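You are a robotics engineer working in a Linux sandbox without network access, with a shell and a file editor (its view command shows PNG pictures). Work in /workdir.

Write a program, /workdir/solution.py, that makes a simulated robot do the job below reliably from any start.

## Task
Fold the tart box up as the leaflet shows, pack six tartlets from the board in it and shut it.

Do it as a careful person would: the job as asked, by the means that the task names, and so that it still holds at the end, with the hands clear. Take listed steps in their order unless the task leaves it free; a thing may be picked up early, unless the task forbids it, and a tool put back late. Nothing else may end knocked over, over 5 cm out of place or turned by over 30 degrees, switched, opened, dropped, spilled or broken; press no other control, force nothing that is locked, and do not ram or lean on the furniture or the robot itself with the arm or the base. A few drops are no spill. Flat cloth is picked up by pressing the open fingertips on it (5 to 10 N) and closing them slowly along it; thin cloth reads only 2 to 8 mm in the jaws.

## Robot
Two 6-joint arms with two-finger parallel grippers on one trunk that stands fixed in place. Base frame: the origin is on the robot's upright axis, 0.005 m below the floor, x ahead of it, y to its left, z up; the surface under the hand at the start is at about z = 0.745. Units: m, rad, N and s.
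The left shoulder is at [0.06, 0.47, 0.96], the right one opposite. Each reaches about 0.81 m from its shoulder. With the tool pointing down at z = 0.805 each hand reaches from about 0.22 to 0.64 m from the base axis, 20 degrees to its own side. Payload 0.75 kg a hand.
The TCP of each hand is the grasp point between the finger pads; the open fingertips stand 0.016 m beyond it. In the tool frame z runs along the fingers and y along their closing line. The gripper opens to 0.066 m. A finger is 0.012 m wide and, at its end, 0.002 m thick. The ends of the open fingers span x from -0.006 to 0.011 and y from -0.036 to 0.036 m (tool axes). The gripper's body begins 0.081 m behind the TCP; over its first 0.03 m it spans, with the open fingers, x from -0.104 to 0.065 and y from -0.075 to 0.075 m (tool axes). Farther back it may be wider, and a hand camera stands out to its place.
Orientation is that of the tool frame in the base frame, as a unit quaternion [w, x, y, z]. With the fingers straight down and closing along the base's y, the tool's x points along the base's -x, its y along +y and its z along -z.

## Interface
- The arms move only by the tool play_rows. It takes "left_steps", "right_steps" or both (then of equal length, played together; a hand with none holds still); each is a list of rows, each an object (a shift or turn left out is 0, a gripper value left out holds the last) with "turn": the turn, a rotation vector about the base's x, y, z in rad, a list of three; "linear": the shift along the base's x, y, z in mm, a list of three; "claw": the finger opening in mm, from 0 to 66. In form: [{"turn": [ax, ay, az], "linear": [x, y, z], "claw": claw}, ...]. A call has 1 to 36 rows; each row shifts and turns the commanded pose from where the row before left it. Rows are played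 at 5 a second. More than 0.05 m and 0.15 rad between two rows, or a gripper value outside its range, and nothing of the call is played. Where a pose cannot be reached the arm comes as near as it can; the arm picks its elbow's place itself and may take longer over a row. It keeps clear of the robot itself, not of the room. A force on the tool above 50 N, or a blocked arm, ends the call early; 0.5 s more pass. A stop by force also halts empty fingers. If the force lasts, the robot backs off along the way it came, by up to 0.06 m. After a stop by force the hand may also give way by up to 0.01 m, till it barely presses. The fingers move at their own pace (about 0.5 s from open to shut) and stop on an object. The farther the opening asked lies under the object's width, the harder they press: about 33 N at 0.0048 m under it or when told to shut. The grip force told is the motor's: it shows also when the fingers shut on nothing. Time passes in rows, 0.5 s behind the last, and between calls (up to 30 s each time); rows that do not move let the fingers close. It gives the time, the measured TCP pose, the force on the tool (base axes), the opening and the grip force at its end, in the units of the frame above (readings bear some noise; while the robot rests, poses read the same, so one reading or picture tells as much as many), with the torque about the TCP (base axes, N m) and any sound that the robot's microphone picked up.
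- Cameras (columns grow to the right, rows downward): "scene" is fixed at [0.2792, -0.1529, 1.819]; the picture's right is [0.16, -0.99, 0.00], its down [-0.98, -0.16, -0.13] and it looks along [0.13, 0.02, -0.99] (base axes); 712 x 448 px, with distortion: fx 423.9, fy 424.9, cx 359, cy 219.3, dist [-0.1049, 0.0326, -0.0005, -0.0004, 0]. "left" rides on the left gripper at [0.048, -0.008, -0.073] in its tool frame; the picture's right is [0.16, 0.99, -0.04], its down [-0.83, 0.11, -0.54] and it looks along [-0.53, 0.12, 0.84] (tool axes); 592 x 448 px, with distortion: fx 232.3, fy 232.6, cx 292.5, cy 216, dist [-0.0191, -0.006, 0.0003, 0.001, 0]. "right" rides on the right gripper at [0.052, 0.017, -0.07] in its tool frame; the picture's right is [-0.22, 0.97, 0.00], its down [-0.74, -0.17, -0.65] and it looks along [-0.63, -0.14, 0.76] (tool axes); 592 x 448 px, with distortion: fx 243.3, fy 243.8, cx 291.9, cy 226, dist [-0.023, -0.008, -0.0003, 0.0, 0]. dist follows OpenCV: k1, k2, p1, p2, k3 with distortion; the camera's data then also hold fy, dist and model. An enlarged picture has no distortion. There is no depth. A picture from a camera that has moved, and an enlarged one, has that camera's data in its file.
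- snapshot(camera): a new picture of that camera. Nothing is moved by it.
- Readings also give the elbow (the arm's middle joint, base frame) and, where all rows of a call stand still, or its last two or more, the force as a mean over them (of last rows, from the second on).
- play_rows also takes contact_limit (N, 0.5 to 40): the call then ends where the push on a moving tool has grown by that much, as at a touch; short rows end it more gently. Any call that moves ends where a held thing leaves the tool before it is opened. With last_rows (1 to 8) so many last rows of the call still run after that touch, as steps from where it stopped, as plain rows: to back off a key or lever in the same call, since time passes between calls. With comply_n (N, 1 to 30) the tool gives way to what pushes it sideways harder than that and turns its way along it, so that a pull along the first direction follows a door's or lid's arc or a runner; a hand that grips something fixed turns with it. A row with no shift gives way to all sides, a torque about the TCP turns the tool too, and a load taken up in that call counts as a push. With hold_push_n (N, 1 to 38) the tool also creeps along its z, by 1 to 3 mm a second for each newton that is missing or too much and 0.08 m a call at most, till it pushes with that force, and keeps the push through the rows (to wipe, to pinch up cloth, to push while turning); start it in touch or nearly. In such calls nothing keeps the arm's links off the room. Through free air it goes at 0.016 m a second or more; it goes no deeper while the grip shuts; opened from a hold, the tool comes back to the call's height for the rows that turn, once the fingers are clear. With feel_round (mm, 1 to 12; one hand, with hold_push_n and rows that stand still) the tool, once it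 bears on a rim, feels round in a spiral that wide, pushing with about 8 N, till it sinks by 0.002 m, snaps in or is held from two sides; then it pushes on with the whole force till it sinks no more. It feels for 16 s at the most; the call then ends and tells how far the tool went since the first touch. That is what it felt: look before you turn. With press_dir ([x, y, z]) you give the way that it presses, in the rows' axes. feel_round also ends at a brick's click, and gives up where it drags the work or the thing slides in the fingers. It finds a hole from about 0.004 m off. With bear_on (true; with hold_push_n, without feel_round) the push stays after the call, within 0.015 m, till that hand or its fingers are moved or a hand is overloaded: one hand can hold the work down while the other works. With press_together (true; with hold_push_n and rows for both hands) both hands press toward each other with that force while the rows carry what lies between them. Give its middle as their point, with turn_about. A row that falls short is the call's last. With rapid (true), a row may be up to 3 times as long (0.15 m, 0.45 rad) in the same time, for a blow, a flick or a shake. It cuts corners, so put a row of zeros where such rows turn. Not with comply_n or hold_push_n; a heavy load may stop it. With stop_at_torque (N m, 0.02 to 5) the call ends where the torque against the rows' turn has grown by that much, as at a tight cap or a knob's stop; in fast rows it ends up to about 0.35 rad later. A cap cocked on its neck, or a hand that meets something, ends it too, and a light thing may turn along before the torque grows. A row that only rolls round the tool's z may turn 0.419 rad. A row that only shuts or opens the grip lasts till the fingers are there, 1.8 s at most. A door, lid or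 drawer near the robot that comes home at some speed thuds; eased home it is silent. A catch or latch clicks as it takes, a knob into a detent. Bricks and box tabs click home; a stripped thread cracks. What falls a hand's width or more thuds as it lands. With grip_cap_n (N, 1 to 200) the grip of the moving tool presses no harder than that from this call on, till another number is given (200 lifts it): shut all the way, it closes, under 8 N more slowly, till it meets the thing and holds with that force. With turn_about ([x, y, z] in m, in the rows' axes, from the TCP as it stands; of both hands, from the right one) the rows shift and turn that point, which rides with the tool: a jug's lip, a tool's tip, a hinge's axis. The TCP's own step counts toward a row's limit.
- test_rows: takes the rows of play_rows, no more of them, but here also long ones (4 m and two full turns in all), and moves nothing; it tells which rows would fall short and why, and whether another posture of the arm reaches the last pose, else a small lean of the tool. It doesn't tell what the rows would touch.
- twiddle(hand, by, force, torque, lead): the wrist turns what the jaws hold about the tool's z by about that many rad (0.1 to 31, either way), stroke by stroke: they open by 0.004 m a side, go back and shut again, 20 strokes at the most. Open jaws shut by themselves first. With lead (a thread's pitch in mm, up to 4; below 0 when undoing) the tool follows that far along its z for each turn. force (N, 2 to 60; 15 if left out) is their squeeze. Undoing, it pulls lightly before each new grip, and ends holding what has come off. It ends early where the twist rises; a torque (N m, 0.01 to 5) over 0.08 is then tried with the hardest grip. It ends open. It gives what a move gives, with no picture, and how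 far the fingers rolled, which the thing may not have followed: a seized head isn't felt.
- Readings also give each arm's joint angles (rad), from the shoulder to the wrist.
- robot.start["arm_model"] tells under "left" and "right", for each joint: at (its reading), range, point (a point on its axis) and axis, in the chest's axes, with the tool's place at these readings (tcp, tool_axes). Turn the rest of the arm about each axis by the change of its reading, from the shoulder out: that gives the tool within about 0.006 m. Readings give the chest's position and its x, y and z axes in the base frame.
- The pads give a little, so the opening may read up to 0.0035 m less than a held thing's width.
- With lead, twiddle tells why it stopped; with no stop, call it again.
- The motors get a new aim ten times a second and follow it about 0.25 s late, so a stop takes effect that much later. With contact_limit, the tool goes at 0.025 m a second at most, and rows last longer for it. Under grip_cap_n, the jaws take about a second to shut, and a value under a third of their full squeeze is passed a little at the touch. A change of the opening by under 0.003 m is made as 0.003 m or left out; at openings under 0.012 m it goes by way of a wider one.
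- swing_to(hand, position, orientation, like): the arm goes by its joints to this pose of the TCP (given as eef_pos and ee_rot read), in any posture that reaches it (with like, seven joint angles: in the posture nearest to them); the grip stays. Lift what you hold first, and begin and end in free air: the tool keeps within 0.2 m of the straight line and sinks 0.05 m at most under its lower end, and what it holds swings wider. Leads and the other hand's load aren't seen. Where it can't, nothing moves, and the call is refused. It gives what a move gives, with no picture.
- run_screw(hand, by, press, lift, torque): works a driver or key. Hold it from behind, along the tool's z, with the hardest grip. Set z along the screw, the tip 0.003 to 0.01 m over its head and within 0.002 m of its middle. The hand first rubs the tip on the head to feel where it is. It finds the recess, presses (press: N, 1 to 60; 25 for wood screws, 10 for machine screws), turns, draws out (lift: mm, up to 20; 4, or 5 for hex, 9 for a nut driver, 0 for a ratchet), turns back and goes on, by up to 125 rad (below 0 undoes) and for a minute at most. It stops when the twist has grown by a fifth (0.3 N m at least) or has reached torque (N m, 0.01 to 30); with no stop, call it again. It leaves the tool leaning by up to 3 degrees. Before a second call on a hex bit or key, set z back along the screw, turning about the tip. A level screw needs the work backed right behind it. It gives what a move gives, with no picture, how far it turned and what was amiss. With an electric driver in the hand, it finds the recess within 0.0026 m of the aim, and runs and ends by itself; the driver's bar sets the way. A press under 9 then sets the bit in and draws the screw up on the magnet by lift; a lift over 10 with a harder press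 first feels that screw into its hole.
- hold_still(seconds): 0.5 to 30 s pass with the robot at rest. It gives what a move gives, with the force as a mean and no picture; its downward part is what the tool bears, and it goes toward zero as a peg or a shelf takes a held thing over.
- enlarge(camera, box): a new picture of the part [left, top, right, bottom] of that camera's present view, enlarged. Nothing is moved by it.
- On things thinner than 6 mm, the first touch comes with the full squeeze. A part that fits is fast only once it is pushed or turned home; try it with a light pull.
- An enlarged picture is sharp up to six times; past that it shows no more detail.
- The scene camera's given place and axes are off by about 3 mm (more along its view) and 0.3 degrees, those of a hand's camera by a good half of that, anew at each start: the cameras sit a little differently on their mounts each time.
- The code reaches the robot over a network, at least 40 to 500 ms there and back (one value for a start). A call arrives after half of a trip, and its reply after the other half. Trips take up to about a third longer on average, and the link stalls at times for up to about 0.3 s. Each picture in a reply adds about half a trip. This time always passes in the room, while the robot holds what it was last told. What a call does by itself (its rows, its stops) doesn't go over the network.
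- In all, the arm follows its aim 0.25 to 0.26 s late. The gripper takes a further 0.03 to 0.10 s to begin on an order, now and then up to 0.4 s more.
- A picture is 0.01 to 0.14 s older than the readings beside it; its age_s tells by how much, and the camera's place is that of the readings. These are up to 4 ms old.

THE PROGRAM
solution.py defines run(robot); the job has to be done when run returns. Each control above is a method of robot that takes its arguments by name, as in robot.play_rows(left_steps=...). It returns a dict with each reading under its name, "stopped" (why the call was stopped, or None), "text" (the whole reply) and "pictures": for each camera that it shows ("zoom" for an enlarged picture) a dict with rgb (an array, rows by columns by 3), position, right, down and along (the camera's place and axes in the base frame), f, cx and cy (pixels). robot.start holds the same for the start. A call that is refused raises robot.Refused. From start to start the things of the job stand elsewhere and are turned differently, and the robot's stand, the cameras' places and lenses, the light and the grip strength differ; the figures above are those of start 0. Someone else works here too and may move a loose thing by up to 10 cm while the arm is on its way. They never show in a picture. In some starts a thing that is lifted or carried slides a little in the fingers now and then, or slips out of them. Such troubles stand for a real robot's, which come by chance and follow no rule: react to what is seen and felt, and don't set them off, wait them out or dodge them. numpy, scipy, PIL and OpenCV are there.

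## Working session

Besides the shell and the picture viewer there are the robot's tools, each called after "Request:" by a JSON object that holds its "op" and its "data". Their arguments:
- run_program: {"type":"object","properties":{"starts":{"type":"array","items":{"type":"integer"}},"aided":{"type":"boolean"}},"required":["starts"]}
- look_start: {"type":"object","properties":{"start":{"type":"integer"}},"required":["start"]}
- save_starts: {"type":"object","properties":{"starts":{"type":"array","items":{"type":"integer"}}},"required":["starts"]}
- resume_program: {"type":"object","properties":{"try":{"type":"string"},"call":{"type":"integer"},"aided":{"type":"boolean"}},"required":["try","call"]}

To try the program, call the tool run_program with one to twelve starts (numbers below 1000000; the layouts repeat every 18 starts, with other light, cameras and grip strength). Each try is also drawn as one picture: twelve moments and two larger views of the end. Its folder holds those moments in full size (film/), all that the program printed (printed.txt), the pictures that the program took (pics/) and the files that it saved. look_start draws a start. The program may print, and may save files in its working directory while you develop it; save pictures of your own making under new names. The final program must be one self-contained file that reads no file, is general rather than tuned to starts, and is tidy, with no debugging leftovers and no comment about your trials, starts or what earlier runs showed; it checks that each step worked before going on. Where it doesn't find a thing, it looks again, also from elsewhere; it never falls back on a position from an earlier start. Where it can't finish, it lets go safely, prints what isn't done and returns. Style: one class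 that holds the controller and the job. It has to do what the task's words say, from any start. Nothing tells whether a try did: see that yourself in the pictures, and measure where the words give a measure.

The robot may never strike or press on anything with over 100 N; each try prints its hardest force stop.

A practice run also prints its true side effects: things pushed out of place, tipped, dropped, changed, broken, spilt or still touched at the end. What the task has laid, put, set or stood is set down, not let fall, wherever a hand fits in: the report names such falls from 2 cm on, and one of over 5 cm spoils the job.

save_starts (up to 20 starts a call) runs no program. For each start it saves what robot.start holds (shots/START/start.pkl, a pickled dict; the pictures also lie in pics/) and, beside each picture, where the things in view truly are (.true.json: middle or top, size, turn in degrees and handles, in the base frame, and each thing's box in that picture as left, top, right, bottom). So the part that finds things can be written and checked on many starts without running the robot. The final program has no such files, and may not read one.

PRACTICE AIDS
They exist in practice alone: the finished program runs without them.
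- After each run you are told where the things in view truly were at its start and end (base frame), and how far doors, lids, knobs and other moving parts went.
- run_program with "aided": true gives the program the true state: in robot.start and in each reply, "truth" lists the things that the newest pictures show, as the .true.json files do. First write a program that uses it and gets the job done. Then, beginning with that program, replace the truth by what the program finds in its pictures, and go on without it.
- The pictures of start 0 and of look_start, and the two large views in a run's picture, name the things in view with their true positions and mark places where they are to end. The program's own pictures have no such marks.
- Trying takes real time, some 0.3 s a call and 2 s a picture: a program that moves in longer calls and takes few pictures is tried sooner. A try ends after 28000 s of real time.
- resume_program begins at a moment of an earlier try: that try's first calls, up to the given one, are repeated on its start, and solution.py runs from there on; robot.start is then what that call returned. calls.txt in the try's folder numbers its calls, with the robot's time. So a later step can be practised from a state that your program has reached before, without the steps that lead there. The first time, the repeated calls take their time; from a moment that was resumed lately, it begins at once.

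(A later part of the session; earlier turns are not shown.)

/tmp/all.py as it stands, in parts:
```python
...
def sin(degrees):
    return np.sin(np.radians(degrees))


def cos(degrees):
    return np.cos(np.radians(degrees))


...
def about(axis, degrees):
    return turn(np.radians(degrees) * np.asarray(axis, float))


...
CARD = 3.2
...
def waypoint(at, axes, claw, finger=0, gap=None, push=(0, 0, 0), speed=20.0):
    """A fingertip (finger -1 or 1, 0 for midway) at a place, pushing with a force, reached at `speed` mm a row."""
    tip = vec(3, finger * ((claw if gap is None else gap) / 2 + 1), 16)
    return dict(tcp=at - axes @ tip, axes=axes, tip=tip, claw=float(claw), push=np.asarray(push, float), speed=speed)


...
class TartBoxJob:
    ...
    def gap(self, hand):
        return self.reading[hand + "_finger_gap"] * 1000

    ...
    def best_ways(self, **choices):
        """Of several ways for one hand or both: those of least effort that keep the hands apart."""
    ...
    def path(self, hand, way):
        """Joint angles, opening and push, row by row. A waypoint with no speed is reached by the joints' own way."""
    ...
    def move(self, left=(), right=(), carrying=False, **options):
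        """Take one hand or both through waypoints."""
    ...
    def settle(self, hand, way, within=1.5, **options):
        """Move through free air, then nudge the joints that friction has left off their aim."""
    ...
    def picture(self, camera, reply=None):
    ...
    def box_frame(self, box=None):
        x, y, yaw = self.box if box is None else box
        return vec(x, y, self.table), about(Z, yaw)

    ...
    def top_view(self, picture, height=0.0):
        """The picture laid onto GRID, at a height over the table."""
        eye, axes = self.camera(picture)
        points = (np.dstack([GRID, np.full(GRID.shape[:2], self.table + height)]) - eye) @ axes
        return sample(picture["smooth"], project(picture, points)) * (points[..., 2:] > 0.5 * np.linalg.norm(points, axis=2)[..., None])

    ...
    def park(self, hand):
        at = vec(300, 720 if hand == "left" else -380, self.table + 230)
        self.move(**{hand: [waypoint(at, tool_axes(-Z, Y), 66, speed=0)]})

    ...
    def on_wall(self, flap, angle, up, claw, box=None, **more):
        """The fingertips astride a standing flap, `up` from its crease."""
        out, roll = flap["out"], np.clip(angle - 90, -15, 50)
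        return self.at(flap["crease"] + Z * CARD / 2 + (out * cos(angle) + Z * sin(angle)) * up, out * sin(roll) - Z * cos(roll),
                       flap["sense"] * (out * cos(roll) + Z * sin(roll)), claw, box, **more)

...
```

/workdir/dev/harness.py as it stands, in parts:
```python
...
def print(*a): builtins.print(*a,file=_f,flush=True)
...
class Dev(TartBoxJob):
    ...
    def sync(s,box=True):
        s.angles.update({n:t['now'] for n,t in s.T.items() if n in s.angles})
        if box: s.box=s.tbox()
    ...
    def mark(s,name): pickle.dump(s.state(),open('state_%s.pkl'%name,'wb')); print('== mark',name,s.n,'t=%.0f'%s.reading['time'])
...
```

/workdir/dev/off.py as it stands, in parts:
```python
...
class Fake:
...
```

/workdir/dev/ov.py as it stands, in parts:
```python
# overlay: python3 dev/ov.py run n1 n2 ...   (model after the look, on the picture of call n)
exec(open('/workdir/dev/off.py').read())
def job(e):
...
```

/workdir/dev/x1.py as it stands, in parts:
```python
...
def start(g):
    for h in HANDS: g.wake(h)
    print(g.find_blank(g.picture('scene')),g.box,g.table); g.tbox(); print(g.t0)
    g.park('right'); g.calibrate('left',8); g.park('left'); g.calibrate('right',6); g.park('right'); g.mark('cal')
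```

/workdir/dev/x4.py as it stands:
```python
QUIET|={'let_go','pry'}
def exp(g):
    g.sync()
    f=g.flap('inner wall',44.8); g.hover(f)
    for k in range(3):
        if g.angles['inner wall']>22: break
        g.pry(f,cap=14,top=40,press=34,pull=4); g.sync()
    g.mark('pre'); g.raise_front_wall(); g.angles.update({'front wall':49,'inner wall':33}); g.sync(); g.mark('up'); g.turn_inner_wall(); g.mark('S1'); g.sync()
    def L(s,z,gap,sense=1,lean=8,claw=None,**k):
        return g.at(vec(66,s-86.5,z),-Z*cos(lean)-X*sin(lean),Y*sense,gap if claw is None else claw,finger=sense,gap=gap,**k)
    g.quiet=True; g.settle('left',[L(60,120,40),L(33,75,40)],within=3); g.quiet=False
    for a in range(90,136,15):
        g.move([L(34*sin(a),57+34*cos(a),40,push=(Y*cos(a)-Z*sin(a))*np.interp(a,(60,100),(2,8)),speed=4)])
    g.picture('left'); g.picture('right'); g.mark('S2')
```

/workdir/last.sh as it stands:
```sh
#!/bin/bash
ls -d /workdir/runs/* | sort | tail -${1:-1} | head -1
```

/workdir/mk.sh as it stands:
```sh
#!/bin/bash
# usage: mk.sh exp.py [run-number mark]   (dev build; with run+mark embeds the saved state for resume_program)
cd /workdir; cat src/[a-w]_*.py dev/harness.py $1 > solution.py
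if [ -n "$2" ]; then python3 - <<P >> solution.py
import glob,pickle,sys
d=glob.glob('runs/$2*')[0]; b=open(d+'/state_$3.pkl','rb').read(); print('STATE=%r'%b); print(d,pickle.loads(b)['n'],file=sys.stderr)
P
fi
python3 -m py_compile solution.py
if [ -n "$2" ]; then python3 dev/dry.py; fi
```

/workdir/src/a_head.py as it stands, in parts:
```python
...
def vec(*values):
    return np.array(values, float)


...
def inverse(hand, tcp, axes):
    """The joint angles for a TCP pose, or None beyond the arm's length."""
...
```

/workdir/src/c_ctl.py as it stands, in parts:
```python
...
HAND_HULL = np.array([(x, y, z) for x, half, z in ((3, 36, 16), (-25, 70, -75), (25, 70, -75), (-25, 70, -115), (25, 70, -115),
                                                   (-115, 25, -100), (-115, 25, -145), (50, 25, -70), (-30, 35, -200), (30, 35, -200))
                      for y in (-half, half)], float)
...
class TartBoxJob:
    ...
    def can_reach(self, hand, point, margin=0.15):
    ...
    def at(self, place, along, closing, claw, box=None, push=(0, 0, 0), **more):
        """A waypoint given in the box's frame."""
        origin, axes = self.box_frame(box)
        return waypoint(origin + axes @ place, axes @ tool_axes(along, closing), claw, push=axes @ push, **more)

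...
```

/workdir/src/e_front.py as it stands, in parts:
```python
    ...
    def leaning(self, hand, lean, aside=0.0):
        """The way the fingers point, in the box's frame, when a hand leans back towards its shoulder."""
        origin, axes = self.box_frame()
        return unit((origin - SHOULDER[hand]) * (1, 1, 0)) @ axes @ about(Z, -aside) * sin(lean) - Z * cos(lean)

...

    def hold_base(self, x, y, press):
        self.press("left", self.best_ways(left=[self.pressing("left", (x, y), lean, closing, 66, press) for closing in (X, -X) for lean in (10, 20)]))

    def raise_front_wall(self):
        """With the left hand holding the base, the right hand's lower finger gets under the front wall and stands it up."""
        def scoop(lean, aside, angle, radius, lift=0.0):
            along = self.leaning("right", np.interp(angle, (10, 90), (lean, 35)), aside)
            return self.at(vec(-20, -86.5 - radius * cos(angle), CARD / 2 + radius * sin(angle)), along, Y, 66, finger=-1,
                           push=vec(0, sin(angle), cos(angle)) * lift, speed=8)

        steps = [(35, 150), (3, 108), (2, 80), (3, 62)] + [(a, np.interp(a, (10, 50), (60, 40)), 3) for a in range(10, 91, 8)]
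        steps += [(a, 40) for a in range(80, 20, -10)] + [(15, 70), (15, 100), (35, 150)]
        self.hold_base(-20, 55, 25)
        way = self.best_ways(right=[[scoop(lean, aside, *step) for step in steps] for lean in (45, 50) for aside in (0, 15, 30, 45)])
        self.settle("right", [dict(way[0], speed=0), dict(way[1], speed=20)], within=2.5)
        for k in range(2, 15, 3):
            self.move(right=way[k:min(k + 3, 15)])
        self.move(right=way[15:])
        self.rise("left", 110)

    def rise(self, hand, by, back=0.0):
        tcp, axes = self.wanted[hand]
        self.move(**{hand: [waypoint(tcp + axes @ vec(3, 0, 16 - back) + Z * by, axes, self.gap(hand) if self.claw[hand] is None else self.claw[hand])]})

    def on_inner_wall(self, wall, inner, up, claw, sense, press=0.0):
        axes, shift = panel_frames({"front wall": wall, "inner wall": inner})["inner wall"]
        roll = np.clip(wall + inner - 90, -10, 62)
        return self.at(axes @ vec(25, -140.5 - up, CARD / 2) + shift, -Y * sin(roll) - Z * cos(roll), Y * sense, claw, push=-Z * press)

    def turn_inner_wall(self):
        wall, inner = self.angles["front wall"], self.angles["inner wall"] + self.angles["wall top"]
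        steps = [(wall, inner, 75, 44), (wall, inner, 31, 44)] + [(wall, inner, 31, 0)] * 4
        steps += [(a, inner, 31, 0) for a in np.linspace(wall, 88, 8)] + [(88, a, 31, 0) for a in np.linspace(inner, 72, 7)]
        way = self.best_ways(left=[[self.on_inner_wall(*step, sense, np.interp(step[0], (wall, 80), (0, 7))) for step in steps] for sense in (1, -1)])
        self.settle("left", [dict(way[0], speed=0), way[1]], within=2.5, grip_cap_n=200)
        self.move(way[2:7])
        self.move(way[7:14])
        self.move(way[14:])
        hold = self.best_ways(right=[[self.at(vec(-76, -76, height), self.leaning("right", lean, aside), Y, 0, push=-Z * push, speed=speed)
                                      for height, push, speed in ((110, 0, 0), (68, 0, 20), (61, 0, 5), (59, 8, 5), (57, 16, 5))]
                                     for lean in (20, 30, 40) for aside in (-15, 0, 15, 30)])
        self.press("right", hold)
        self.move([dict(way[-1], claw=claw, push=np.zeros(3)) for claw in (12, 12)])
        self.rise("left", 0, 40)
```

View /workdir/start0/pics/000_scene.png

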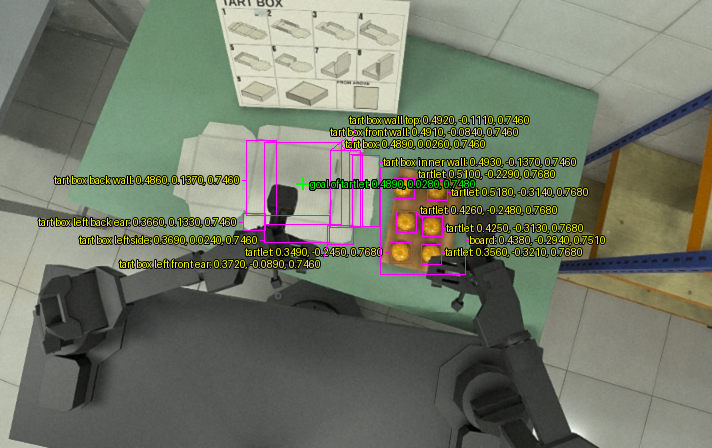

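View /workdir/runs/047_start12/film/09_338s.png

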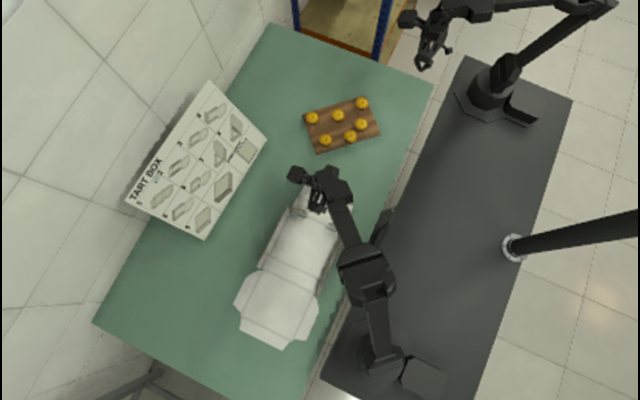

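```bash
cd /workdir && cat > /tmp/t1.py <<'E'
import pickle,sys
G={}; src=''.join(open('/workdir/src/'+f).read() for f in ('a_head.py','b_vis.py','c_ctl.py','d_fold.py','e_front.py')); exec(src,G); globals().update(G)
class R: start=pickle.load(open('/workdir/shots/12/start.pkl','rb'))
g=TartBoxJob(R); g.__dict__.update(pickle.load(open('/workdir/runs/047_start12/state_ears.pkl','rb')))
np.set_printoptions(precision=2,suppress=True,linewidth=200)
print(g.box,g.errors)
for lean in (35,40,45,50,55):
  for aside in (-45,-30,-15,0,15,30,45,60):
    al=g.leaning('right',lean,aside); p=g.at(vec(-20,-86.5-80,3),al,Y,66,finger=-1); q=inverse('right',p['tcp'],p['axes'])
    print(lean,aside,q,g.can_reach('right',p,0),(p['tcp']+HAND_HULL@p['axes'].T)[2:,2].min()-g.table)
E
python3 /tmp/t1.py
```

```text
[396.67 262.97   2.44] {'left': array([-1.  ,  0.26, -0.24,  3.57,  2.66, -0.06,  9.27, -8.14,  4.3 ,  0.73,  0.8 ,  1.69,  0.16, -0.05, -0.01]), 'right': array([ -1.64,  -0.03,  -0.19,   5.19,   1.56,  -0.06,   7.06, -12.05,   4.25,   0.46,  -0.6 ,  -1.92,   0.07,  -0.24,   0.01])}
35 -45 [ 1.22  1.21  0.6  -0.55  0.98  1.35] False 48.70402464239635
35 -30 [ 1.18  1.07  0.89 -0.48  0.71  1.34] True 52.04093708792254
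35 -15 [ 1.12  1.    1.01 -0.27  0.55  1.17] True 54.326719048679365
35 0 [1.06 0.98 1.04 0.09 0.51 0.87] True 53.34484530451766
35 15 [1.   1.01 0.98 0.39 0.62 0.66] True 54.37028469685947
35 30 [0.95 1.1  0.79 0.53 0.84 0.64] True 55.94588220636467
35 45 None False 52.444109702635274
35 60 None False 51.38440354483487
40 -45 [ 1.24  1.16  0.74 -0.7   0.88  1.48] False 40.94051007425628
40 -30 [ 1.19  1.03  1.   -0.67  0.6   1.5 ] True 44.375994807294205
40 -15 [ 1.13  0.96  1.14 -0.43  0.4   1.3 ] True 46.961005030490014
40 0 [1.06 0.93 1.17 0.15 0.35 0.78] True 45.61317384363258
40 15 [0.99 0.96 1.1  0.57 0.49 0.46] True 46.6128513725173
40 30 [0.93 1.05 0.92 0.69 0.74 0.49] True 48.436948863804446
40 45 [0.88 1.26 0.51 0.68 1.09 0.69] False 44.396968101498146
40 60 None False 43.41790240597663
45 -45 [ 1.26  1.14  0.83 -0.86  0.82  1.62] True 32.82632314383238
45 -30 [ 1.21  1.    1.1  -0.9   0.53  1.7 ] True 36.233154577485834
45 -15 [ 1.14  0.93  1.24 -0.74  0.28  1.57] True 39.409724792649286
45 0 [1.06 0.9  1.27 0.3  0.19 0.59] False 37.60488404746127
45 15 [0.98 0.93 1.2  0.86 0.39 0.15] True 38.47026059374184
45 30 [0.91 1.02 1.01 0.88 0.68 0.3 ] True 40.54638487946568
45 45 [0.86 1.22 0.63 0.81 1.02 0.59] False 35.967878788834696
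45 60 None False 33.412366248889725
50 -45 [ 1.28  1.13  0.9  -1.03  0.79  1.77] True 24.426900636669984
50 -30 [ 1.23  0.99  1.17 -1.18  0.49  1.95] True 27.67937034734075
50 -15 [ 1.15  0.92  1.32 -1.34  0.21  2.13] False 31.777538484064735
50 0 [ 1.06  0.89  1.36  1.24  0.06 -0.39] False 29.422615111141795
50 15 [ 0.97  0.91  1.29  1.25  0.35 -0.27] True 29.998478318135994
50 30 [0.89 1.01 1.09 1.09 0.65 0.1 ] True 32.32229644077995
50 45 [0.84 1.2  0.7  0.94 0.99 0.5 ] False 27.223508123552506
50 60 None False 18.31572139410548
55 -45 [ 1.3   1.13  0.95 -1.19  0.79  1.91] True 15.812729945691103
55 -30 [ 1.24  1.    1.23 -1.47  0.5   2.2 ] True 18.793999897187973
55 -15 [ 1.16  0.92  1.39 -1.98  0.25  2.72] False 23.769348696037696
55 0 [ 1.06  0.88  1.44  2.7   0.15 -1.91] False 21.19483498857312
55 15 [ 0.96  0.91  1.36  1.68  0.36 -0.74] True 21.260813125956247
55 30 [ 0.87  1.    1.15  1.3   0.65 -0.11] True 23.809733655401374
55 45 [0.81 1.2  0.75 1.07 0.99 0.43] False 18.247470112074325
55 60 None False 2.115287456197507
```

```bash
cd /workdir && cat >> /tmp/t1.py <<'E'
print()
def scoop(lean, aside, angle, radius, lift=0.0,x=-20,end=35):
    along = g.leaning("right", np.interp(angle, (10, 90), (lean, end)), aside)
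    return g.at(vec(x, -86.5 - radius * cos(angle), CARD / 2 + radius * sin(angle)), along, Y, 66, finger=-1, push=vec(0, sin(angle), cos(angle)) * lift, speed=8)
steps = [(35, 150), (3, 108), (2, 80), (3, 62)] + [(a, np.interp(a, (10, 50), (60, 40)), 3) for a in range(10, 91, 8)]
steps += [(a, 40) for a in range(80, 20, -10)] + [(15, 70), (15, 100), (35, 150)]
for lean in (35,40,45,50):
  for aside in (-30,-15,0,15,22,30):
    print(lean,aside,[i for i,s in enumerate(steps) if not g.can_reach('right',scoop(lean,aside,*s),0)])
E
python3 /tmp/t1.py | tail -24
```

```text
35 -30 [3, 4, 5, 6, 7, 8, 9, 10, 11, 12, 13, 14, 15, 16, 17, 18, 19, 20]
35 -15 [7, 8, 9, 10, 11, 12, 13, 14, 15, 16, 17, 18, 19, 20]
35 0 [8, 9, 10, 11, 12, 13, 14, 15, 16, 17, 18, 19, 20]
35 15 [7, 8, 9, 10, 11, 12, 13, 14, 15, 16, 17, 18, 19, 20]
35 22 [6, 7, 8, 9, 10, 11, 12, 13, 14, 15, 16, 17, 18, 19, 20]
35 30 [3, 4, 5, 6, 7, 8, 9, 10, 11, 12, 13, 14, 15, 16, 17, 18, 19, 20]
40 -30 [6, 7, 8, 9, 10, 11, 12, 13, 14, 15, 16, 17, 18, 19, 20]
40 -15 [9, 10, 11, 12, 13, 14, 15, 16, 17, 18]
40 0 [10, 11, 12, 13, 14, 15, 16, 17]
40 15 [9, 10, 11, 12, 13, 14, 15, 16, 17, 18]
40 22 [8, 9, 10, 11, 12, 13, 14, 15, 16, 17, 18, 19, 20]
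40 30 [6, 7, 8, 9, 10, 11, 12, 13, 14, 15, 16, 17, 18, 19, 20]
45 -30 [7, 8, 9, 10, 11, 12, 13, 14, 15, 16, 17, 18, 19, 20]
45 -15 [1, 10, 11, 12, 13, 14, 15, 16, 17]
45 0 [1, 2, 3, 4, 11, 12, 13, 14, 15, 16, 21, 22]
45 15 [10, 11, 12, 13, 14, 15, 16, 17]
45 22 [9, 10, 11, 12, 13, 14, 15, 16, 17, 18]
45 30 [7, 8, 9, 10, 11, 12, 13, 14, 15, 16, 17, 18, 19, 20]
50 -30 [8, 9, 10, 11, 12, 13, 14, 15, 16, 17, 18, 19]
50 -15 [1, 2, 3, 4, 11, 12, 13, 14, 15, 16, 17, 21, 22]
50 0 [0, 1, 2, 3, 4, 5, 6, 12, 13, 14, 15, 16, 21, 22, 23]
50 15 [11, 12, 13, 14, 15, 16]
50 22 [10, 11, 12, 13, 14, 15, 16, 17]
50 30 [8, 9, 10, 11, 12, 13, 14, 15, 16, 17, 18, 19]
```

```bash
cd /workdir && cat dev/off.py && cat > /tmp/lay.py <<'E'
import sys; sys.path.insert(0,'/workdir/dev')
from off import *
import json,glob
tiles=[]
for i in range(18):
    g=TartBoxJob(Fake(i)); p=g.picture('scene',g.robot.start)
    v=g.top_view(p)[::-1,::-1].clip(0,255).astype(np.uint8).copy()
    def px(x,y): return (int(round(v.shape[1]-1-(y+600)/4)),int(round(v.shape[0]-1-(x-60)/4)))
    cv2.circle(v,px(60,470),590//4,(255,0,0),1); cv2.circle(v,px(60,-470),720//4,(0,0,255),1); cv2.circle(v,px(60,-470),590//4,(0,0,255),1)
    cv2.drawMarker(v,px(397,265),(255,0,255),0,6)
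    v=v[30:200,40:370].copy(); cv2.putText(v,str(i),(3,14),0,.5,(255,255,0),1); tiles.append(v)
im=np.vstack([np.hstack(tiles[r*3:r*3+3]) for r in range(6)]); cv2.imwrite('/tmp/lay.png',cv2.resize(im[...,::-1],None,fx=1.4,fy=1.4))
E
python3 /tmp/lay.py
```

```text
import pickle,glob,time,json,sys
for _f in sorted(glob.glob('/workdir/src/[a-w]_*.py')): globals().setdefault('_src',[]).append(open(_f).read())
open('/tmp/all.py','w').write(''.join(_src)); exec(compile(''.join(_src),'/tmp/all.py','exec'))
np.set_printoptions(suppress=True,linewidth=200,precision=2)
class Fake:
    def __init__(s,i):
        s.start=pickle.load(open(f'/workdir/shots/{i}/start.pkl','rb')); T=json.load(open(f'/workdir/shots/{i}/pics/000_scene.true.json')); s.T=T if isinstance(T,list) else T['things']
        b=[t for t in s.T if t['name']=='tart box'][0]; s.box=vec(b['centre'][0]*1000,b['centre'][1]*1000,b['yaw']); s.table=b['foot_top_z'][0]*1000
```

View /tmp/lay.png

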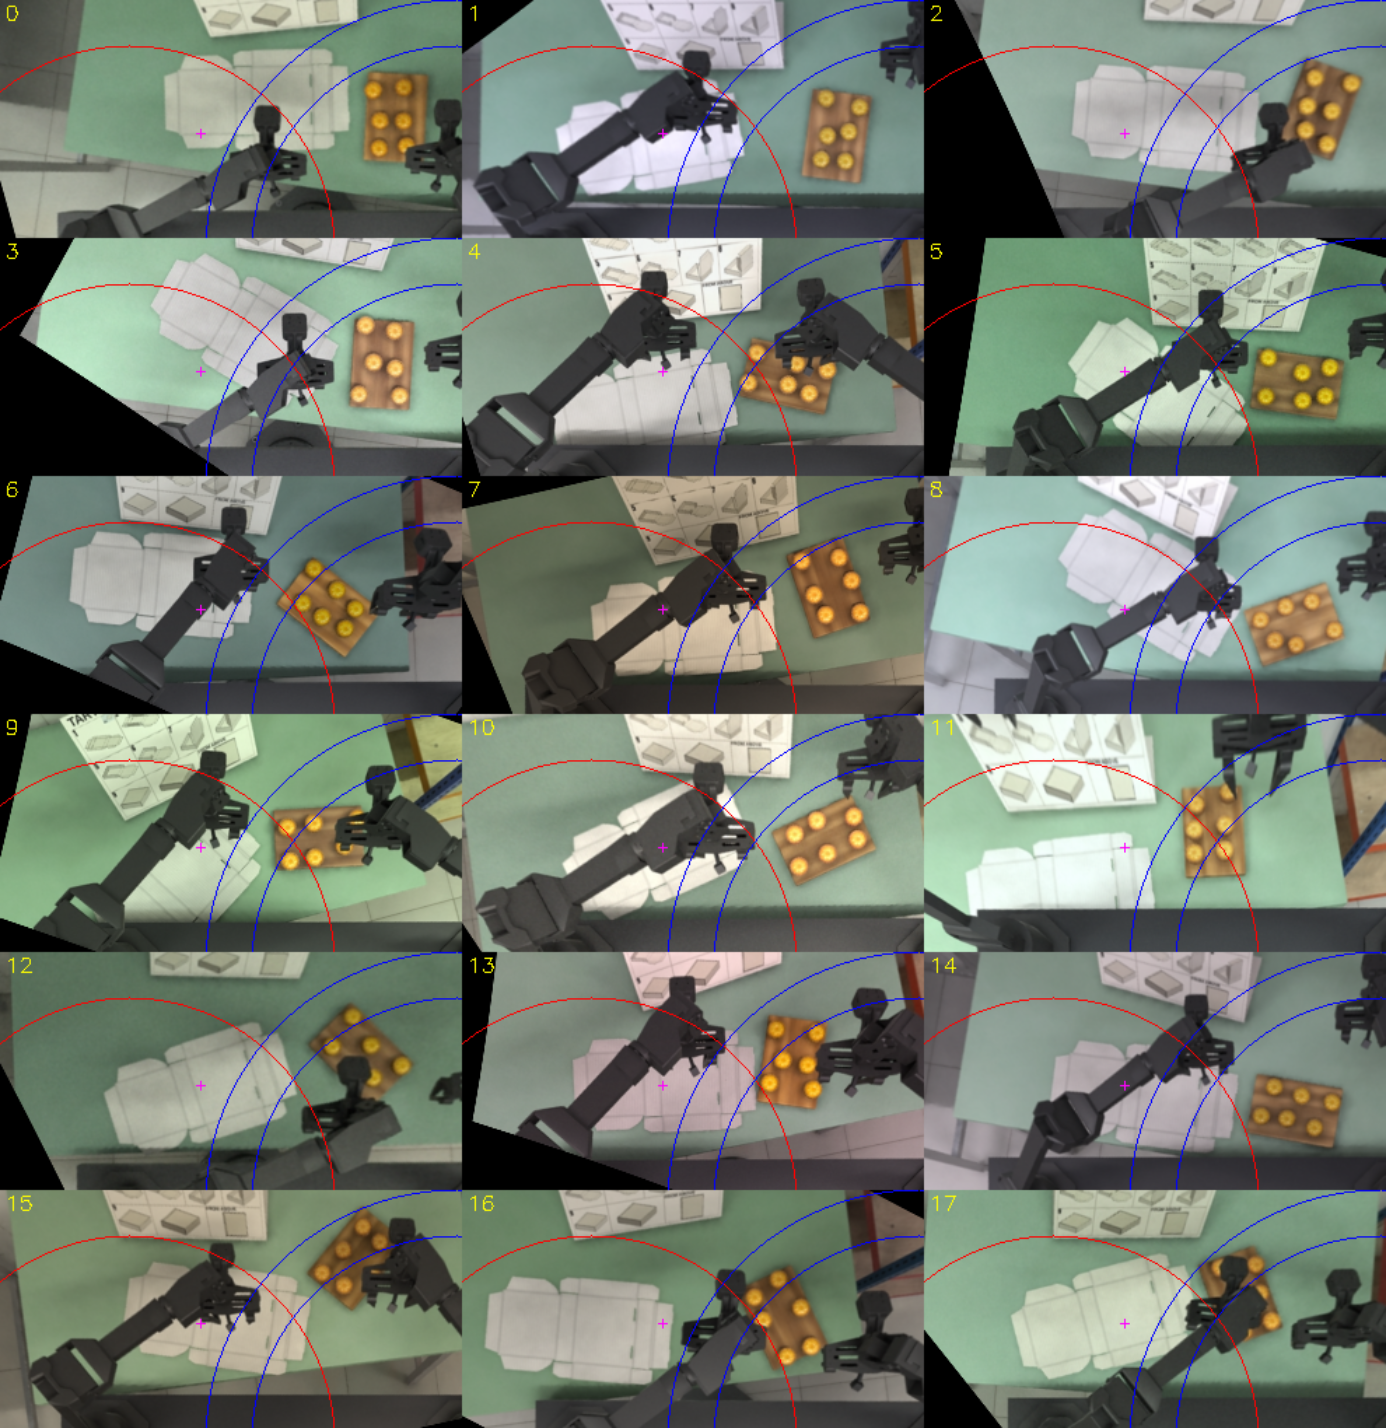

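```bash
cd /workdir && python3 - <<'E'
s=open('src/e_front.py').read()
s=s.replace('along = self.leaning("right", np.interp(angle, (10, 90), (lean, 35)), aside)','along = self.leaning("right", lean, aside)')
s=s.replace('vec(-20, -86.5 - radius','vec(-68, -86.5 - radius')
s=s.replace('for lean in (45, 50) for aside in (0, 15, 30, 45)','for lean in (40, 45, 50) for aside in (-25, 0, 15, 25)')
s=s.replace('self.hold_base(-20, 55, 25)','self.hold_base(15, 55, 25)')
open('src/e_front.py','w').write(s)
E
./mk.sh dev/x4.py 047 ears
```

```text
turn_inner_wall:825 room 6 []
dry okruns/047_start12 124
```

Request:
{"op": "resume_program", "data": {"try": "047_start12", "call": 124, "aided": true}}

```text
start 12: the program ran to its end; ended at 391 s after 27 calls; force stops 0; side effects: none; picture: runs/050_start12/film.png
truly, at the start (base frame, m): tart box middle [0.401, 0.203, 0.748], turned 17.0 degrees; tartlet middle [0.444, -0.282, 0.769], turned -179.0 degrees; tart box inside top [0.4, 0.205, 0.75], turned 17.0 degrees; tartlet middle [0.501, -0.198, 0.769], turned -59.0 degrees; tartlet middle [0.411, -0.204, 0.769], turned -67.0 degrees; tartlet middle [0.58, -0.148, 0.769], turned 57.0 degrees; tartlet middle [0.498, -0.091, 0.769], turned -15.0 degrees; tartlet middle [0.424, -0.144, 0.769], turned 8.0 degrees; tart box left front ear middle [0.319, 0.06, 0.748], turned to -0.0 degrees (shut 90.0, open 0.0); board middle [0.479, -0.18, 0.753], turned -45.0 degrees; tart box left side middle [0.286, 0.168, 0.748], turned to 0.0 degrees (shut 90.0, open 0.0); tart box front wall middle [0.433, 0.098, 0.748], turned to -0.0 degrees (shut 90.0, open 0.0); tart box wall top middle [0.441, 0.072, 0.748], turned to -0.0 degrees (shut 90.0, open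 0.0); tart box inner wall middle [0.449, 0.047, 0.748], turned to 0.0 degrees (shut 90.0, open 0.0); tart box left back ear middle [0.254, 0.272, 0.748], turned to 0.0 degrees (shut 90.0, open 0.0); tart box right front ear middle [0.549, 0.131, 0.748], turned to -0.0 degrees (shut 90.0, open 0.0)
truly, at the end (base frame, m): tart box middle [0.394, 0.269, 0.748], turned 2.0 degrees; tartlet middle [0.444, -0.282, 0.769], turned -179.0 degrees; tart box inside top [0.394, 0.27, 0.75], turned 2.0 degrees; tartlet middle [0.501, -0.198, 0.769], turned -59.0 degrees; tartlet middle [0.411, -0.204, 0.769], turned -67.0 degrees; tartlet middle [0.58, -0.148, 0.769], turned 57.0 degrees; tartlet middle [0.498, -0.091, 0.769], turned -15.0 degrees; tartlet middle [0.424, -0.144, 0.769], turned 8.0 degrees; tart box inner wall middle [0.399, 0.115, 0.767], turned to 54.7 degrees (shut 90.0, open 0.0); tart box wall top middle [0.398, 0.132, 0.748], turned to -1.4 degrees (shut 90.0, open 0.0); tart box front wall middle [0.398, 0.159, 0.748], turned to 0.3 degrees (shut 90.0, open 0.0); tart box right front ear middle [0.47, 0.184, 0.777], turned to 82.4 degrees (shut 90.0, open 0.0); tart box left front ear middle [0.323, 0.18, 0.778], turned to 82.4 degrees (shut 90.0, open 0.0); tart box right side middle [0.496, 0.272, 0.771], turned to 77.6 degrees (shut 90.0, open 0.0); tart box left side middle [0.292, 0.266, 0.771], turned to 75.7 degrees (shut 90.0, open 0.0); board middle [0.479, -0.18, 0.753], turned -45.0 degrees
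truly, parts that move: tart box left front ear turns from 90 (shut) to 0 (open) degrees: -0 at the start, -12.9 to 157.3 on the way, 82.4 at the end; tart box left side turns from 90 (shut) to 0 (open) degrees: 0 at the start, 0 to 143 on the way, 75.7 at the end; tart box front wall turns from 90 (shut) to 0 (open) degrees: -0 at the start, -5.1 to 5.4 on the way, 0.3 at the end; tart box wall top turns from 90 (shut) to 0 (open) degrees: -0 at the start, -1.4 to 13.9 on the way, -1.4 at the end; tart box inner wall turns from 90 (shut) to 0 (open) degrees: 0 at the start, 0 to 142.4 on the way, 54.7 at the end; tart box left back ear turns from 90 (shut) to 0 (open) degrees: 0 at the start, -13.1 to 0 on the way, -3.3 at the end; tart box right front ear turns from 90 (shut) to 0 (open) degrees: -0 at the start, -7.6 to 157.6 on the way, 82.4 at the end; tart box right side turns from 90 (shut) to 0 (open) degrees: 77.5 at the start, 77.1 to 92.3 on the way, 77.6 at the end
```

```bash
cd /workdir && cat $(./last.sh)/out.txt
```

```text
== mark pre 138 t=360
139 press: L(13.0 53.6 12.0) F(0 -1 2) g65.6/0 box=(0 0 0) fw=0 wt=1 iw=71
140 press: L(13.6 55.4 2.2) F(2 -1 31) g65.6/0 
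141 raise_front_wall: R(-65.8 -195.1 8.3)(-73.2 -142.4 50.4) F(-4 -6 3) g65.9/0 box=(0 1 0)
142 raise_front_wall: R(-68.2 -194.1 7.1)(-75.5 -141.4 49.3) F(-3 -8 2) g65.9/0 
143 raise_front_wall: R(-65.6 -142.5 17.8)(-72.9 -89.9 60.1) F(-2 -5 -3) g65.9/0 fw=4 wt=2 iw=77
144 raise_front_wall: R(-61.6 -126.1 35.5)(-69.0 -73.5 77.8) F(-5 -14 2) g65.9/0 wt=5 iw=108
145 raise_front_wall: R(-63.3 -107.0 43.1)(-70.8 -54.6 85.5) F(-5 -14 2) g65.9/0 fw=5 wt=6 iw=123
146 raise_front_wall: R(-71.9 -89.1 45.6)(-80.1 -36.8 88.1) F(-6 -14 2) g65.9/0 lfe=83 fw=0 wt=0 iw=72
147 raise_front_wall: R(-72.2 -84.6 44.9)(-79.7 -31.8 87.0) F(-7 -14 2) g65.9/0 lfe=89 iw=71
148 raise_front_wall: R(-68.6 -207.6 86.8)(-76.3 -154.8 128.8) F(5 8 -3) g65.9/0 lfe=82 wt=-1 iw=55
149 rise: L(13.6 57.2 115.0) F(1 0 -3) g65.6/0 box=(-1 1 0)
== mark up 149 t=387
  !! ['left hand out of reach, approached as far as the arm can: row 14 (row 14: the arm would meet the other arm; short by 0.005 m and 0.035 rad)']
151 turn_inner_wall: L(23.7 -178.6 57.6) F(-0 1 2) g43.5/0 box=(0 0 0)
TROUBLE an arm fell short ['run', 'exp', 'turn_inner_wall', 'settle', 'move', 'move']
== mark end 151 t=391
```

```bash
cd /workdir
python3 - <<'E'
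s=open('src/e_front.py').read()
i=s.index('    def hold_base')
s=s[:i]+'''    def rise(self, hand, by, back=0.0):
        tcp, axes = self.wanted[hand]
        self.move(**{hand: [waypoint(tcp + axes @ vec(3, 0, 16 - back) + Z * by, axes, self.gap(hand) if self.claw[hand] is None else self.claw[hand])]})

    def tilted(self, point, degrees):
        """A waypoint on the box, once the box is tipped over its far edge."""
        origin, axes = self.box_frame()
        pivot, tilt = origin + axes @ X * 100, about(axes @ Y, degrees)
        return dict(point, tcp=pivot + tilt @ (point["tcp"] - pivot), axes=tilt @ point["axes"], speed=6)

    def roll_front_wall(self):
        """The left hand tips the box, the right gets a finger under the front wall, stands it up and rolls it over."""
        def sweep(leans, aside):
            steps = [(-135, 70, 0, 0), (-120, 9, 0, 0), (-88, 11, 0, 0)]
            steps += [(-84 * cos(a), 84 * sin(a), 2 * sin(a), 2 * cos(a)) for a in range(18, 91, 12)]
            steps += [(10, 81, 4, -2), (17, 73, 3, -5), (20, 62, 2, -8), (20, 52, 1, -12), (20, 50, 0, -16)]
            return [self.at(vec(-68, s - 86.5, z), self.leaning("right", np.interp(s, (-88, 0), leans), aside), Y, 28, finger=-1,
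                            push=vec(0, ahead, up), speed=8) for s, z, ahead, up in steps]

        flap, angle = self.flap("left side", 47.2, 40), self.angles["left side"]
        self.settle("left", [self.on_wall(flap, angle, 80, 36, speed=0), self.on_wall(flap, angle, 28, 36)], within=2)
        upright = self.on_wall(flap, 89, 28, 0, speed=4)
        self.move([self.on_wall(flap, angle, 28, 0)] * 4 + [upright, self.tilted(upright, 9)], grip_cap_n=200)
        way = self.best_ways(right=[sweep((first, last), aside) for first in (35, 40) for last in (35, 40, 45, 50, 55) for aside in (-20, 0, 12, 20)])
        self.settle("right", [dict(way[0], speed=0), dict(way[1], speed=20)], within=3)
        self.move(right=way[2:3])
        self.move([upright, dict(upright, push=-Z * 10), dict(upright, push=-Z * 20)])
        for k in (slice(3, 6), slice(6, 10), *[slice(n, n + 1) for n in range(10, 15)]):
            self.move(right=way[k])
        self.move([dict(upright, claw=claw) for claw in (0, 8, 14, 24, 24)])
        self.rise("left", 70)
'''
open('src/e_front.py','w').write(s)
E
cat > dev/x4.py <<'E'
def exp(g):
    g.sync(); g.roll_front_wall(); g.mark('S1'); g.sync()
E
./mk.sh dev/x4.py 047 ears
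```

```text
roll_front_wall:819 room -26 []
roll_front_wall:819 room -31 []
roll_front_wall:819 room -28 []
roll_front_wall:819 room -20 []
roll_front_wall:819 room -13 []
roll_front_wall:819 room -12 []
roll_front_wall:820 room -12 []
rise:793 room 11 []
dry okruns/047_start12 124
```

```bash
cd /workdir && python3 - <<'E'
s=open('src/e_front.py').read()
a=s.index('        flap, angle = self.flap("left side", 47.2, 40)'); b=s.index('        self.settle("right", [dict(way[0], speed=0), dict(way[1], speed=20)], within=3)')
s=s[:a]+'''        def grip(sense):
            flap, angle = dict(self.flap("left side", 47.2, 45), sense=sense), self.angles["left side"]
            upright = self.on_wall(flap, 89, 28, 0, speed=4)
            return [self.on_wall(flap, angle, 80, 36, speed=0), self.on_wall(flap, angle, 28, 36), *[self.on_wall(flap, angle, 28, 0)] * 4,
                    upright, self.tilted(upright, 9)]

        hold, way = self.best_ways(left=[grip(1), grip(-1)], right=[sweep((first, last), aside) for first in (35, 40)
                                                                   for last in (35, 40, 45, 50, 55) for aside in (-20, 0, 12, 20)])
        upright = hold[-2]
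        self.settle("left", hold[:2], within=2)
        self.move(hold[2:], grip_cap_n=200)
'''+s[b:]
open('src/e_front.py','w').write(s)
E
./mk.sh dev/x4.py 047 ears
```

```text
dry okruns/047_start12 124
```

Request:
{"op": "resume_program", "data": {"try": "047_start12", "call": 124, "aided": true}}

```text
start 12: the program ran to its end; ended at 349 s after 17 calls; force stops 0; side effects: tart box inner is still touched; picture: runs/051_start12/film.png
truly, at the start (base frame, m): tart box middle [0.401, 0.203, 0.748], turned 17.0 degrees; tartlet middle [0.444, -0.282, 0.769], turned -179.0 degrees; tart box inside top [0.4, 0.205, 0.75], turned 17.0 degrees; tartlet middle [0.501, -0.198, 0.769], turned -59.0 degrees; tartlet middle [0.411, -0.204, 0.769], turned -67.0 degrees; tartlet middle [0.58, -0.148, 0.769], turned 57.0 degrees; tartlet middle [0.498, -0.091, 0.769], turned -15.0 degrees; tartlet middle [0.424, -0.144, 0.769], turned 8.0 degrees; tart box left front ear middle [0.319, 0.06, 0.748], turned to -0.0 degrees (shut 90.0, open 0.0); board middle [0.479, -0.18, 0.753], turned -45.0 degrees; tart box left side middle [0.286, 0.168, 0.748], turned to 0.0 degrees (shut 90.0, open 0.0); tart box front wall middle [0.433, 0.098, 0.748], turned to -0.0 degrees (shut 90.0, open 0.0); tart box wall top middle [0.441, 0.072, 0.748], turned to -0.0 degrees (shut 90.0, open 0.0); tart box inner wall middle [0.449, 0.047, 0.748], turned to 0.0 degrees (shut 90.0, open 0.0); tart box left back ear middle [0.254, 0.272, 0.748], turned to 0.0 degrees (shut 90.0, open 0.0); tart box right front ear middle [0.549, 0.131, 0.748], turned to -0.0 degrees (shut 90.0, open 0.0)
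truly, at the end (base frame, m): tart box middle [0.391, 0.274, 0.748], turned 3.0 degrees; tartlet middle [0.444, -0.282, 0.769], turned -179.0 degrees; tart box inside top [0.391, 0.276, 0.75], turned 3.0 degrees; tartlet middle [0.501, -0.198, 0.769], turned -59.0 degrees; tartlet middle [0.411, -0.204, 0.769], turned -67.0 degrees; tartlet middle [0.58, -0.148, 0.769], turned 57.0 degrees; tartlet middle [0.498, -0.091, 0.769], turned -15.0 degrees; tartlet middle [0.424, -0.144, 0.769], turned 8.0 degrees; tart box left front ear middle [0.328, 0.187, 0.772], turned to 89.6 degrees (shut 90.0, open 0.0); tart box wall top middle [0.395, 0.19, 0.795], turned to 92.7 degrees (shut 90.0, open 0.0); tart box inner wall middle [0.394, 0.217, 0.791], turned to 6.8 degrees (shut 90.0, open 0.0); tart box front wall middle [0.395, 0.187, 0.772], turned to 89.2 degrees (shut 90.0, open 0.0); tart box left side middle [0.294, 0.269, 0.772], turned to 89.4 degrees (shut 90.0, open 0.0); tart box left back ear middle [0.287, 0.379, 0.772], turned to -3.3 degrees (shut 90.0, open 0.0); tart box back wall middle [0.385, 0.384, 0.748], turned to 0.0 degrees (shut 90.0, open 0.0); tart box right side middle [0.487, 0.279, 0.772], turned to 91.7 degrees (shut 90.0, open 0.0)
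truly, parts that move: tart box left front ear turns from 90 (shut) to 0 (open) degrees: -0 at the start, -0 to 110.6 on the way, 89.6 at the end; tart box left side turns from 90 (shut) to 0 (open) degrees: 0 at the start, 0 to 90.6 on the way, 89.4 at the end; tart box front wall turns from 90 (shut) to 0 (open) degrees: -0 at the start, -4.4 to 91.4 on the way, 89.2 at the end; tart box wall top turns from 90 (shut) to 0 (open) degrees: -0 at the start, -1.6 to 92.7 on the way, 92.7 at the end; tart box inner wall turns from 90 (shut) to 0 (open) degrees: 0 at the start, -1 to 11.8 on the way, 6.8 at the end; tart box left back ear turns from 90 (shut) to 0 (open) degrees: 0 at the start, -3.3 to 0 on the way, -3.3 at the end; tart box right front ear turns from 90 (shut) to 0 (open) degrees: -0 at the start, -0 to 106.5 on the way, 105.6 at the end; tart box right side turns from 90 (shut) to 0 (open) degrees: 77.7 at the start, 77.6 to 91.7 on the way, 91.7 at the end
```

```bash
cd /workdir && cat $(./last.sh)/out.txt
```

```text
125 roll_front_wall: L(-108.0 48.0 25.9) F(-2 1 4) g35.8/0 box=(0 0 0) iw=0
126 roll_front_wall: L(-103.9 46.8 30.5) F(-0 1 -5) g35.8/0 
127 roll_front_wall: L(-103.2 44.9 27.4) F(-3 3 2) g35.8/0 
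128 roll_front_wall: L(-91.0 45.8 60.4) F(-2 0 -1) g1.9/33 box=(1 2 0)tilt8 ls=90 fw=0
129 roll_front_wall: R(-64.8 -207.1 11.2)(-66.2 -182.7 28.2) F(-5 -6 3) g27.8/0 fw=-3 wt=-1 iw=-1
130 roll_front_wall: R(-65.4 -206.9 9.9)(-66.9 -182.1 27.1) F(-3 -7 3) g28.2/0 box=(0 2 0)tilt8 fw=-4
131 roll_front_wall: R(-64.7 -177.8 10.7)(-66.1 -152.8 27.7) F(-3 -10 3) g28.2/1 box=(1 6 0)tilt7 ls=91 wt=-2 bw=-1
132 roll_front_wall: L(-100.7 47.2 27.7) F(1 -1 22) g1.9/33 box=(-4 5 1) ls=89 fw=7 wt=3 iw=3 bw=0
133 roll_front_wall: R(-66.5 -151.2 54.1)(-68.6 -128.1 73.4) F(0 -2 -4) g28.2/1 ls=88 fw=31 wt=9 iw=8
134 roll_front_wall: R(-68.6 -84.4 85.2)(-73.2 -66.9 109.4) F(-3 -6 3) g28.2/1 lfe=89 fw=84 wt=7 iw=6 rfe=88
135 roll_front_wall: R(-71.1 -76.3 76.3)(-75.4 -58.6 100.4) F(-5 -13 4) g28.2/1 lfe=90 fw=91 wt=9 rfe=92
136 roll_front_wall: R(-69.5 -69.5 71.5)(-73.8 -51.5 96.1) F(-5 -12 10) g28.8/2 lfe=111 wt=22 iw=11 rfe=95
137 roll_front_wall: R(-69.7 -63.3 64.8)(-73.8 -46.7 88.1) F(-4 -6 12) g26.9/0 lfe=106 wt=45 iw=12 rfe=101
138 roll_front_wall: R(-70.4 -61.8 54.9)(-74.4 -45.8 77.4) F(0 0 14) g25.9/0 lfe=90 fw=90 wt=74 rfe=106
139 roll_front_wall: R(-70.3 -61.7 50.3)(-74.2 -45.8 72.5) F(-2 -5 18) g25.6/0 ls=89 fw=89 wt=89 iw=10
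140 roll_front_wall: L(-101.6 46.4 27.8) F(0 -0 2) g23.7/0 wt=92 iw=7
141 rise: L(-100.9 43.6 99.1) F(0 0 -4) g23.7/0 wt=93
== mark S1 141 t=349
== mark end 141 t=349
```

```bash
cd /workdir
cat >> src/e_front.py <<'E'

    def lock_front_wall(self):
        """One finger of the left hand backs the front wall while the other turns the inner wall down, till its tabs are in."""
        def astride(sense, lean):
            steps = [(40, 110, 50, 0), (38, 58, 42, 0)] + [(9 + 28 * cos(a), 49 - 28 * sin(a), 9 + 28 * cos(a), 8 * cos(a)) for a in range(0, 76, 15)]
            steps += [(10, 21, 0, 0)] * 4
            return [self.at(vec(55, s - 86.5, z), -Z * cos(lean) - X * sin(lean), Y * sense, claw, finger=sense, gap=max(claw, 10), push=-Z * press, speed=5)
                    for s, z, claw, press in steps]

        way = self.best_ways(left=[astride(sense, lean) for sense in (1, -1) for lean in (-8, 0, 8)])
        self.settle("left", [dict(way[0], speed=0), dict(way[1], speed=20)], within=2, grip_cap_n=200)
        for k in range(2, 8):
            self.move(way[k:k + 1])
        self.move(way[8:])
E
cat > dev/x4.py <<'E'
def exp(g):
    g.sync(); g.lock_front_wall(); g.mark('S2'); g.rise('right',20,30); g.park('right')
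    tcp,ax=g.wanted['left']; g.move([waypoint(tcp+ax@vec(3,0,16),ax,c) for c in (16,24,30,30)]); g.rise('left',80); g.mark('front'); g.picture('left')
E
./mk.sh dev/x4.py 051 S1
```

```text
lock_front_wall:838 room 14 []
lock_front_wall:840 room 14 []
lock_front_wall:840 room 14 []
lock_front_wall:840 room 14 []
lock_front_wall:840 room 14 []
lock_front_wall:840 room 14 []
lock_front_wall:840 room 13 []
lock_front_wall:841 room 12 []
dry okruns/051_start12 141
```

Request:
{"op": "resume_program", "data": {"try": "051_start12", "call": 141, "aided": true}}

```text
start 12: the program ran to its end; ended at 373 s after 13 calls; force stops 0; side effects: none; picture: runs/052_start12/film.png
truly, at the start (base frame, m): tart box middle [0.401, 0.203, 0.748], turned 17.0 degrees; tartlet middle [0.444, -0.282, 0.769], turned -179.0 degrees; tart box inside top [0.4, 0.205, 0.75], turned 17.0 degrees; tartlet middle [0.501, -0.198, 0.769], turned -59.0 degrees; tartlet middle [0.411, -0.204, 0.769], turned -67.0 degrees; tartlet middle [0.58, -0.148, 0.769], turned 57.0 degrees; tartlet middle [0.498, -0.091, 0.769], turned -15.0 degrees; tartlet middle [0.424, -0.144, 0.769], turned 8.0 degrees; tart box left front ear middle [0.319, 0.06, 0.748], turned to -0.0 degrees (shut 90.0, open 0.0); board middle [0.479, -0.18, 0.753], turned -45.0 degrees; tart box left side middle [0.286, 0.168, 0.748], turned to 0.0 degrees (shut 90.0, open 0.0); tart box front wall middle [0.433, 0.098, 0.748], turned to -0.0 degrees (shut 90.0, open 0.0); tart box wall top middle [0.441, 0.072, 0.748], turned to -0.0 degrees (shut 90.0, open 0.0); tart box inner wall middle [0.449, 0.047, 0.748], turned to 0.0 degrees (shut 90.0, open 0.0); tart box left back ear middle [0.254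, 0.272, 0.748], turned to 0.0 degrees (shut 90.0, open 0.0); tart box right front ear middle [0.549, 0.131, 0.748], turned to -0.0 degrees (shut 90.0, open 0.0)
truly, at the end (base frame, m): tart box middle [0.382, 0.305, 0.748], turned 5.0 degrees; tartlet middle [0.444, -0.282, 0.769], turned -179.0 degrees; tart box inside top [0.382, 0.307, 0.75], turned 5.0 degrees; tartlet middle [0.501, -0.198, 0.769], turned -59.0 degrees; tartlet middle [0.411, -0.204, 0.769], turned -67.0 degrees; tartlet middle [0.58, -0.148, 0.769], turned 57.0 degrees; tartlet middle [0.498, -0.091, 0.769], turned -15.0 degrees; tartlet middle [0.424, -0.144, 0.769], turned 8.0 degrees; tart box inner wall middle [0.391, 0.197, 0.813], turned to -0.3 degrees (shut 90.0, open 0.0); tart box right front ear middle [0.462, 0.225, 0.777], turned to 82.5 degrees (shut 90.0, open 0.0); tart box wall top middle [0.391, 0.19, 0.788], turned to 55.8 degrees (shut 90.0, open 0.0); tart box front wall middle [0.39, 0.204, 0.766], turned to 50.2 degrees (shut 90.0, open 0.0); tart box right side middle [0.483, 0.314, 0.771], turned to 77.5 degrees (shut 90.0, open 0.0); tart box left front ear middle [0.315, 0.213, 0.778], turned to 82.4 degrees (shut 90.0, open 0.0); tart box left side middle [0.28, 0.297, 0.771], turned to 76.3 degrees (shut 90.0, open 0.0); tart box right back ear middle [0.477, 0.423, 0.77], turned to -6.5 degrees (shut 90.0, open 0.0)
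truly, parts that move: tart box left front ear turns from 90 (shut) to 0 (open) degrees: -0 at the start, -0 to 110.6 on the way, 82.4 at the end; tart box left side turns from 90 (shut) to 0 (open) degrees: 0 at the start, 0 to 90.6 on the way, 76.3 at the end; tart box front wall turns from 90 (shut) to 0 (open) degrees: -0 at the start, -4.4 to 91.4 on the way, 50.2 at the end; tart box wall top turns from 90 (shut) to 0 (open) degrees: -0 at the start, -1.6 to 95.8 on the way, 55.8 at the end; tart box inner wall turns from 90 (shut) to 0 (open) degrees: 0 at the start, -1 to 11.8 on the way, -0.3 at the end; tart box left back ear turns from 90 (shut) to 0 (open) degrees: 0 at the start, -3.3 to 0 on the way, -3.3 at the end; tart box right front ear turns from 90 (shut) to 0 (open) degrees: -0 at the start, -0 to 106.5 on the way, 82.5 at the end; tart box right side turns from 90 (shut) to 0 (open) degrees: 77.7 at the start, 77.5 to 91.7 on the way, 77.5 at the end
```

```bash
cd /workdir && cat $(./last.sh)/out.txt
```

```text
142 lock_front_wall: L(55.2 -48.3 58.9)(55.2 -91.9 59.1) F(-1 0 3) g41.6/0 box=(0 0 0) ls=90 iw=6 rfe=105 rs=92
143 lock_front_wall: L(53.9 -48.1 49.1)(53.8 -86.6 49.2) F(1 -1 14) g36.5/0 
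144 lock_front_wall: L(54.1 -49.4 47.6)(54.1 -87.9 47.8) F(-3 2 19) g36.5/0 wt=94
145 lock_front_wall: L(54.3 -53.4 47.0)(54.3 -88.0 47.4) F(-11 9 25) g32.6/0 rfe=104
146 lock_front_wall: L(54.9 -59.4 46.9)(54.7 -88.9 47.3) F(-13 11 28) g27.5/0 fw=88
147 lock_front_wall: L(55.5 -65.5 46.5)(55.2 -89.3 46.9) F(-19 16 34) g21.8/0 box=(1 -0 0) wt=95 rfe=103
148 lock_front_wall: L(57.1 -70.7 46.9)(56.9 -90.6 47.2) F(-15 13 34) g17.9/4 
149 lock_front_wall: L(60.4 -85.7 49.0)(60.4 -87.7 49.0) F(-12 10 30) g0.0/26 wt=96 iw=5 rfe=102
== mark S2 149 t=363
150 rise: R(-70.4 -86.1 97.5) F(5 10 -5) g27.8/0 lfe=82 ls=76 fw=64 wt=78 iw=2 rfe=82 rs=78
152 exp: L(59.1 -111.5 49.6) F(2 -6 22) g29.1/0 box=(1 1 0) lfe=96 fw=76 wt=76 iw=0 rfe=94
153 rise: L(49.3 -86.3 99.9) F(-0 -1 -3) g30.1/0 box=(-7 31 2) lfe=82 fw=50 wt=56 rfe=82
== mark front 153 t=373
== mark end 154 t=373
```

```bash
cd /workdir && python3 - <<'E'
s=open('src/e_front.py').read()
s=s.replace("[(40, 110, 50, 0), (38, 58, 42, 0)] + [(9 + 28 * cos(a), 49 - 28 * sin(a), 9 + 28 * cos(a), 8 * cos(a)) for a in range(0, 76, 15)]",
"[(40, 110, 50, 0), (38, 58, 50, 0)]\n            steps += [(9 + 28 * cos(a), 49 - 28 * sin(a), np.interp(a, (15, 45), (21, 9)) + 28 * cos(a), 8 * cos(a)) for a in range(0, 76, 15)]")
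open('src/e_front.py','w').write(s)
E
./mk.sh dev/x4.py 051 S1 | tail -2
```

```text
lock_front_wall:842 room 12 []
dry okruns/051_start12 141
```

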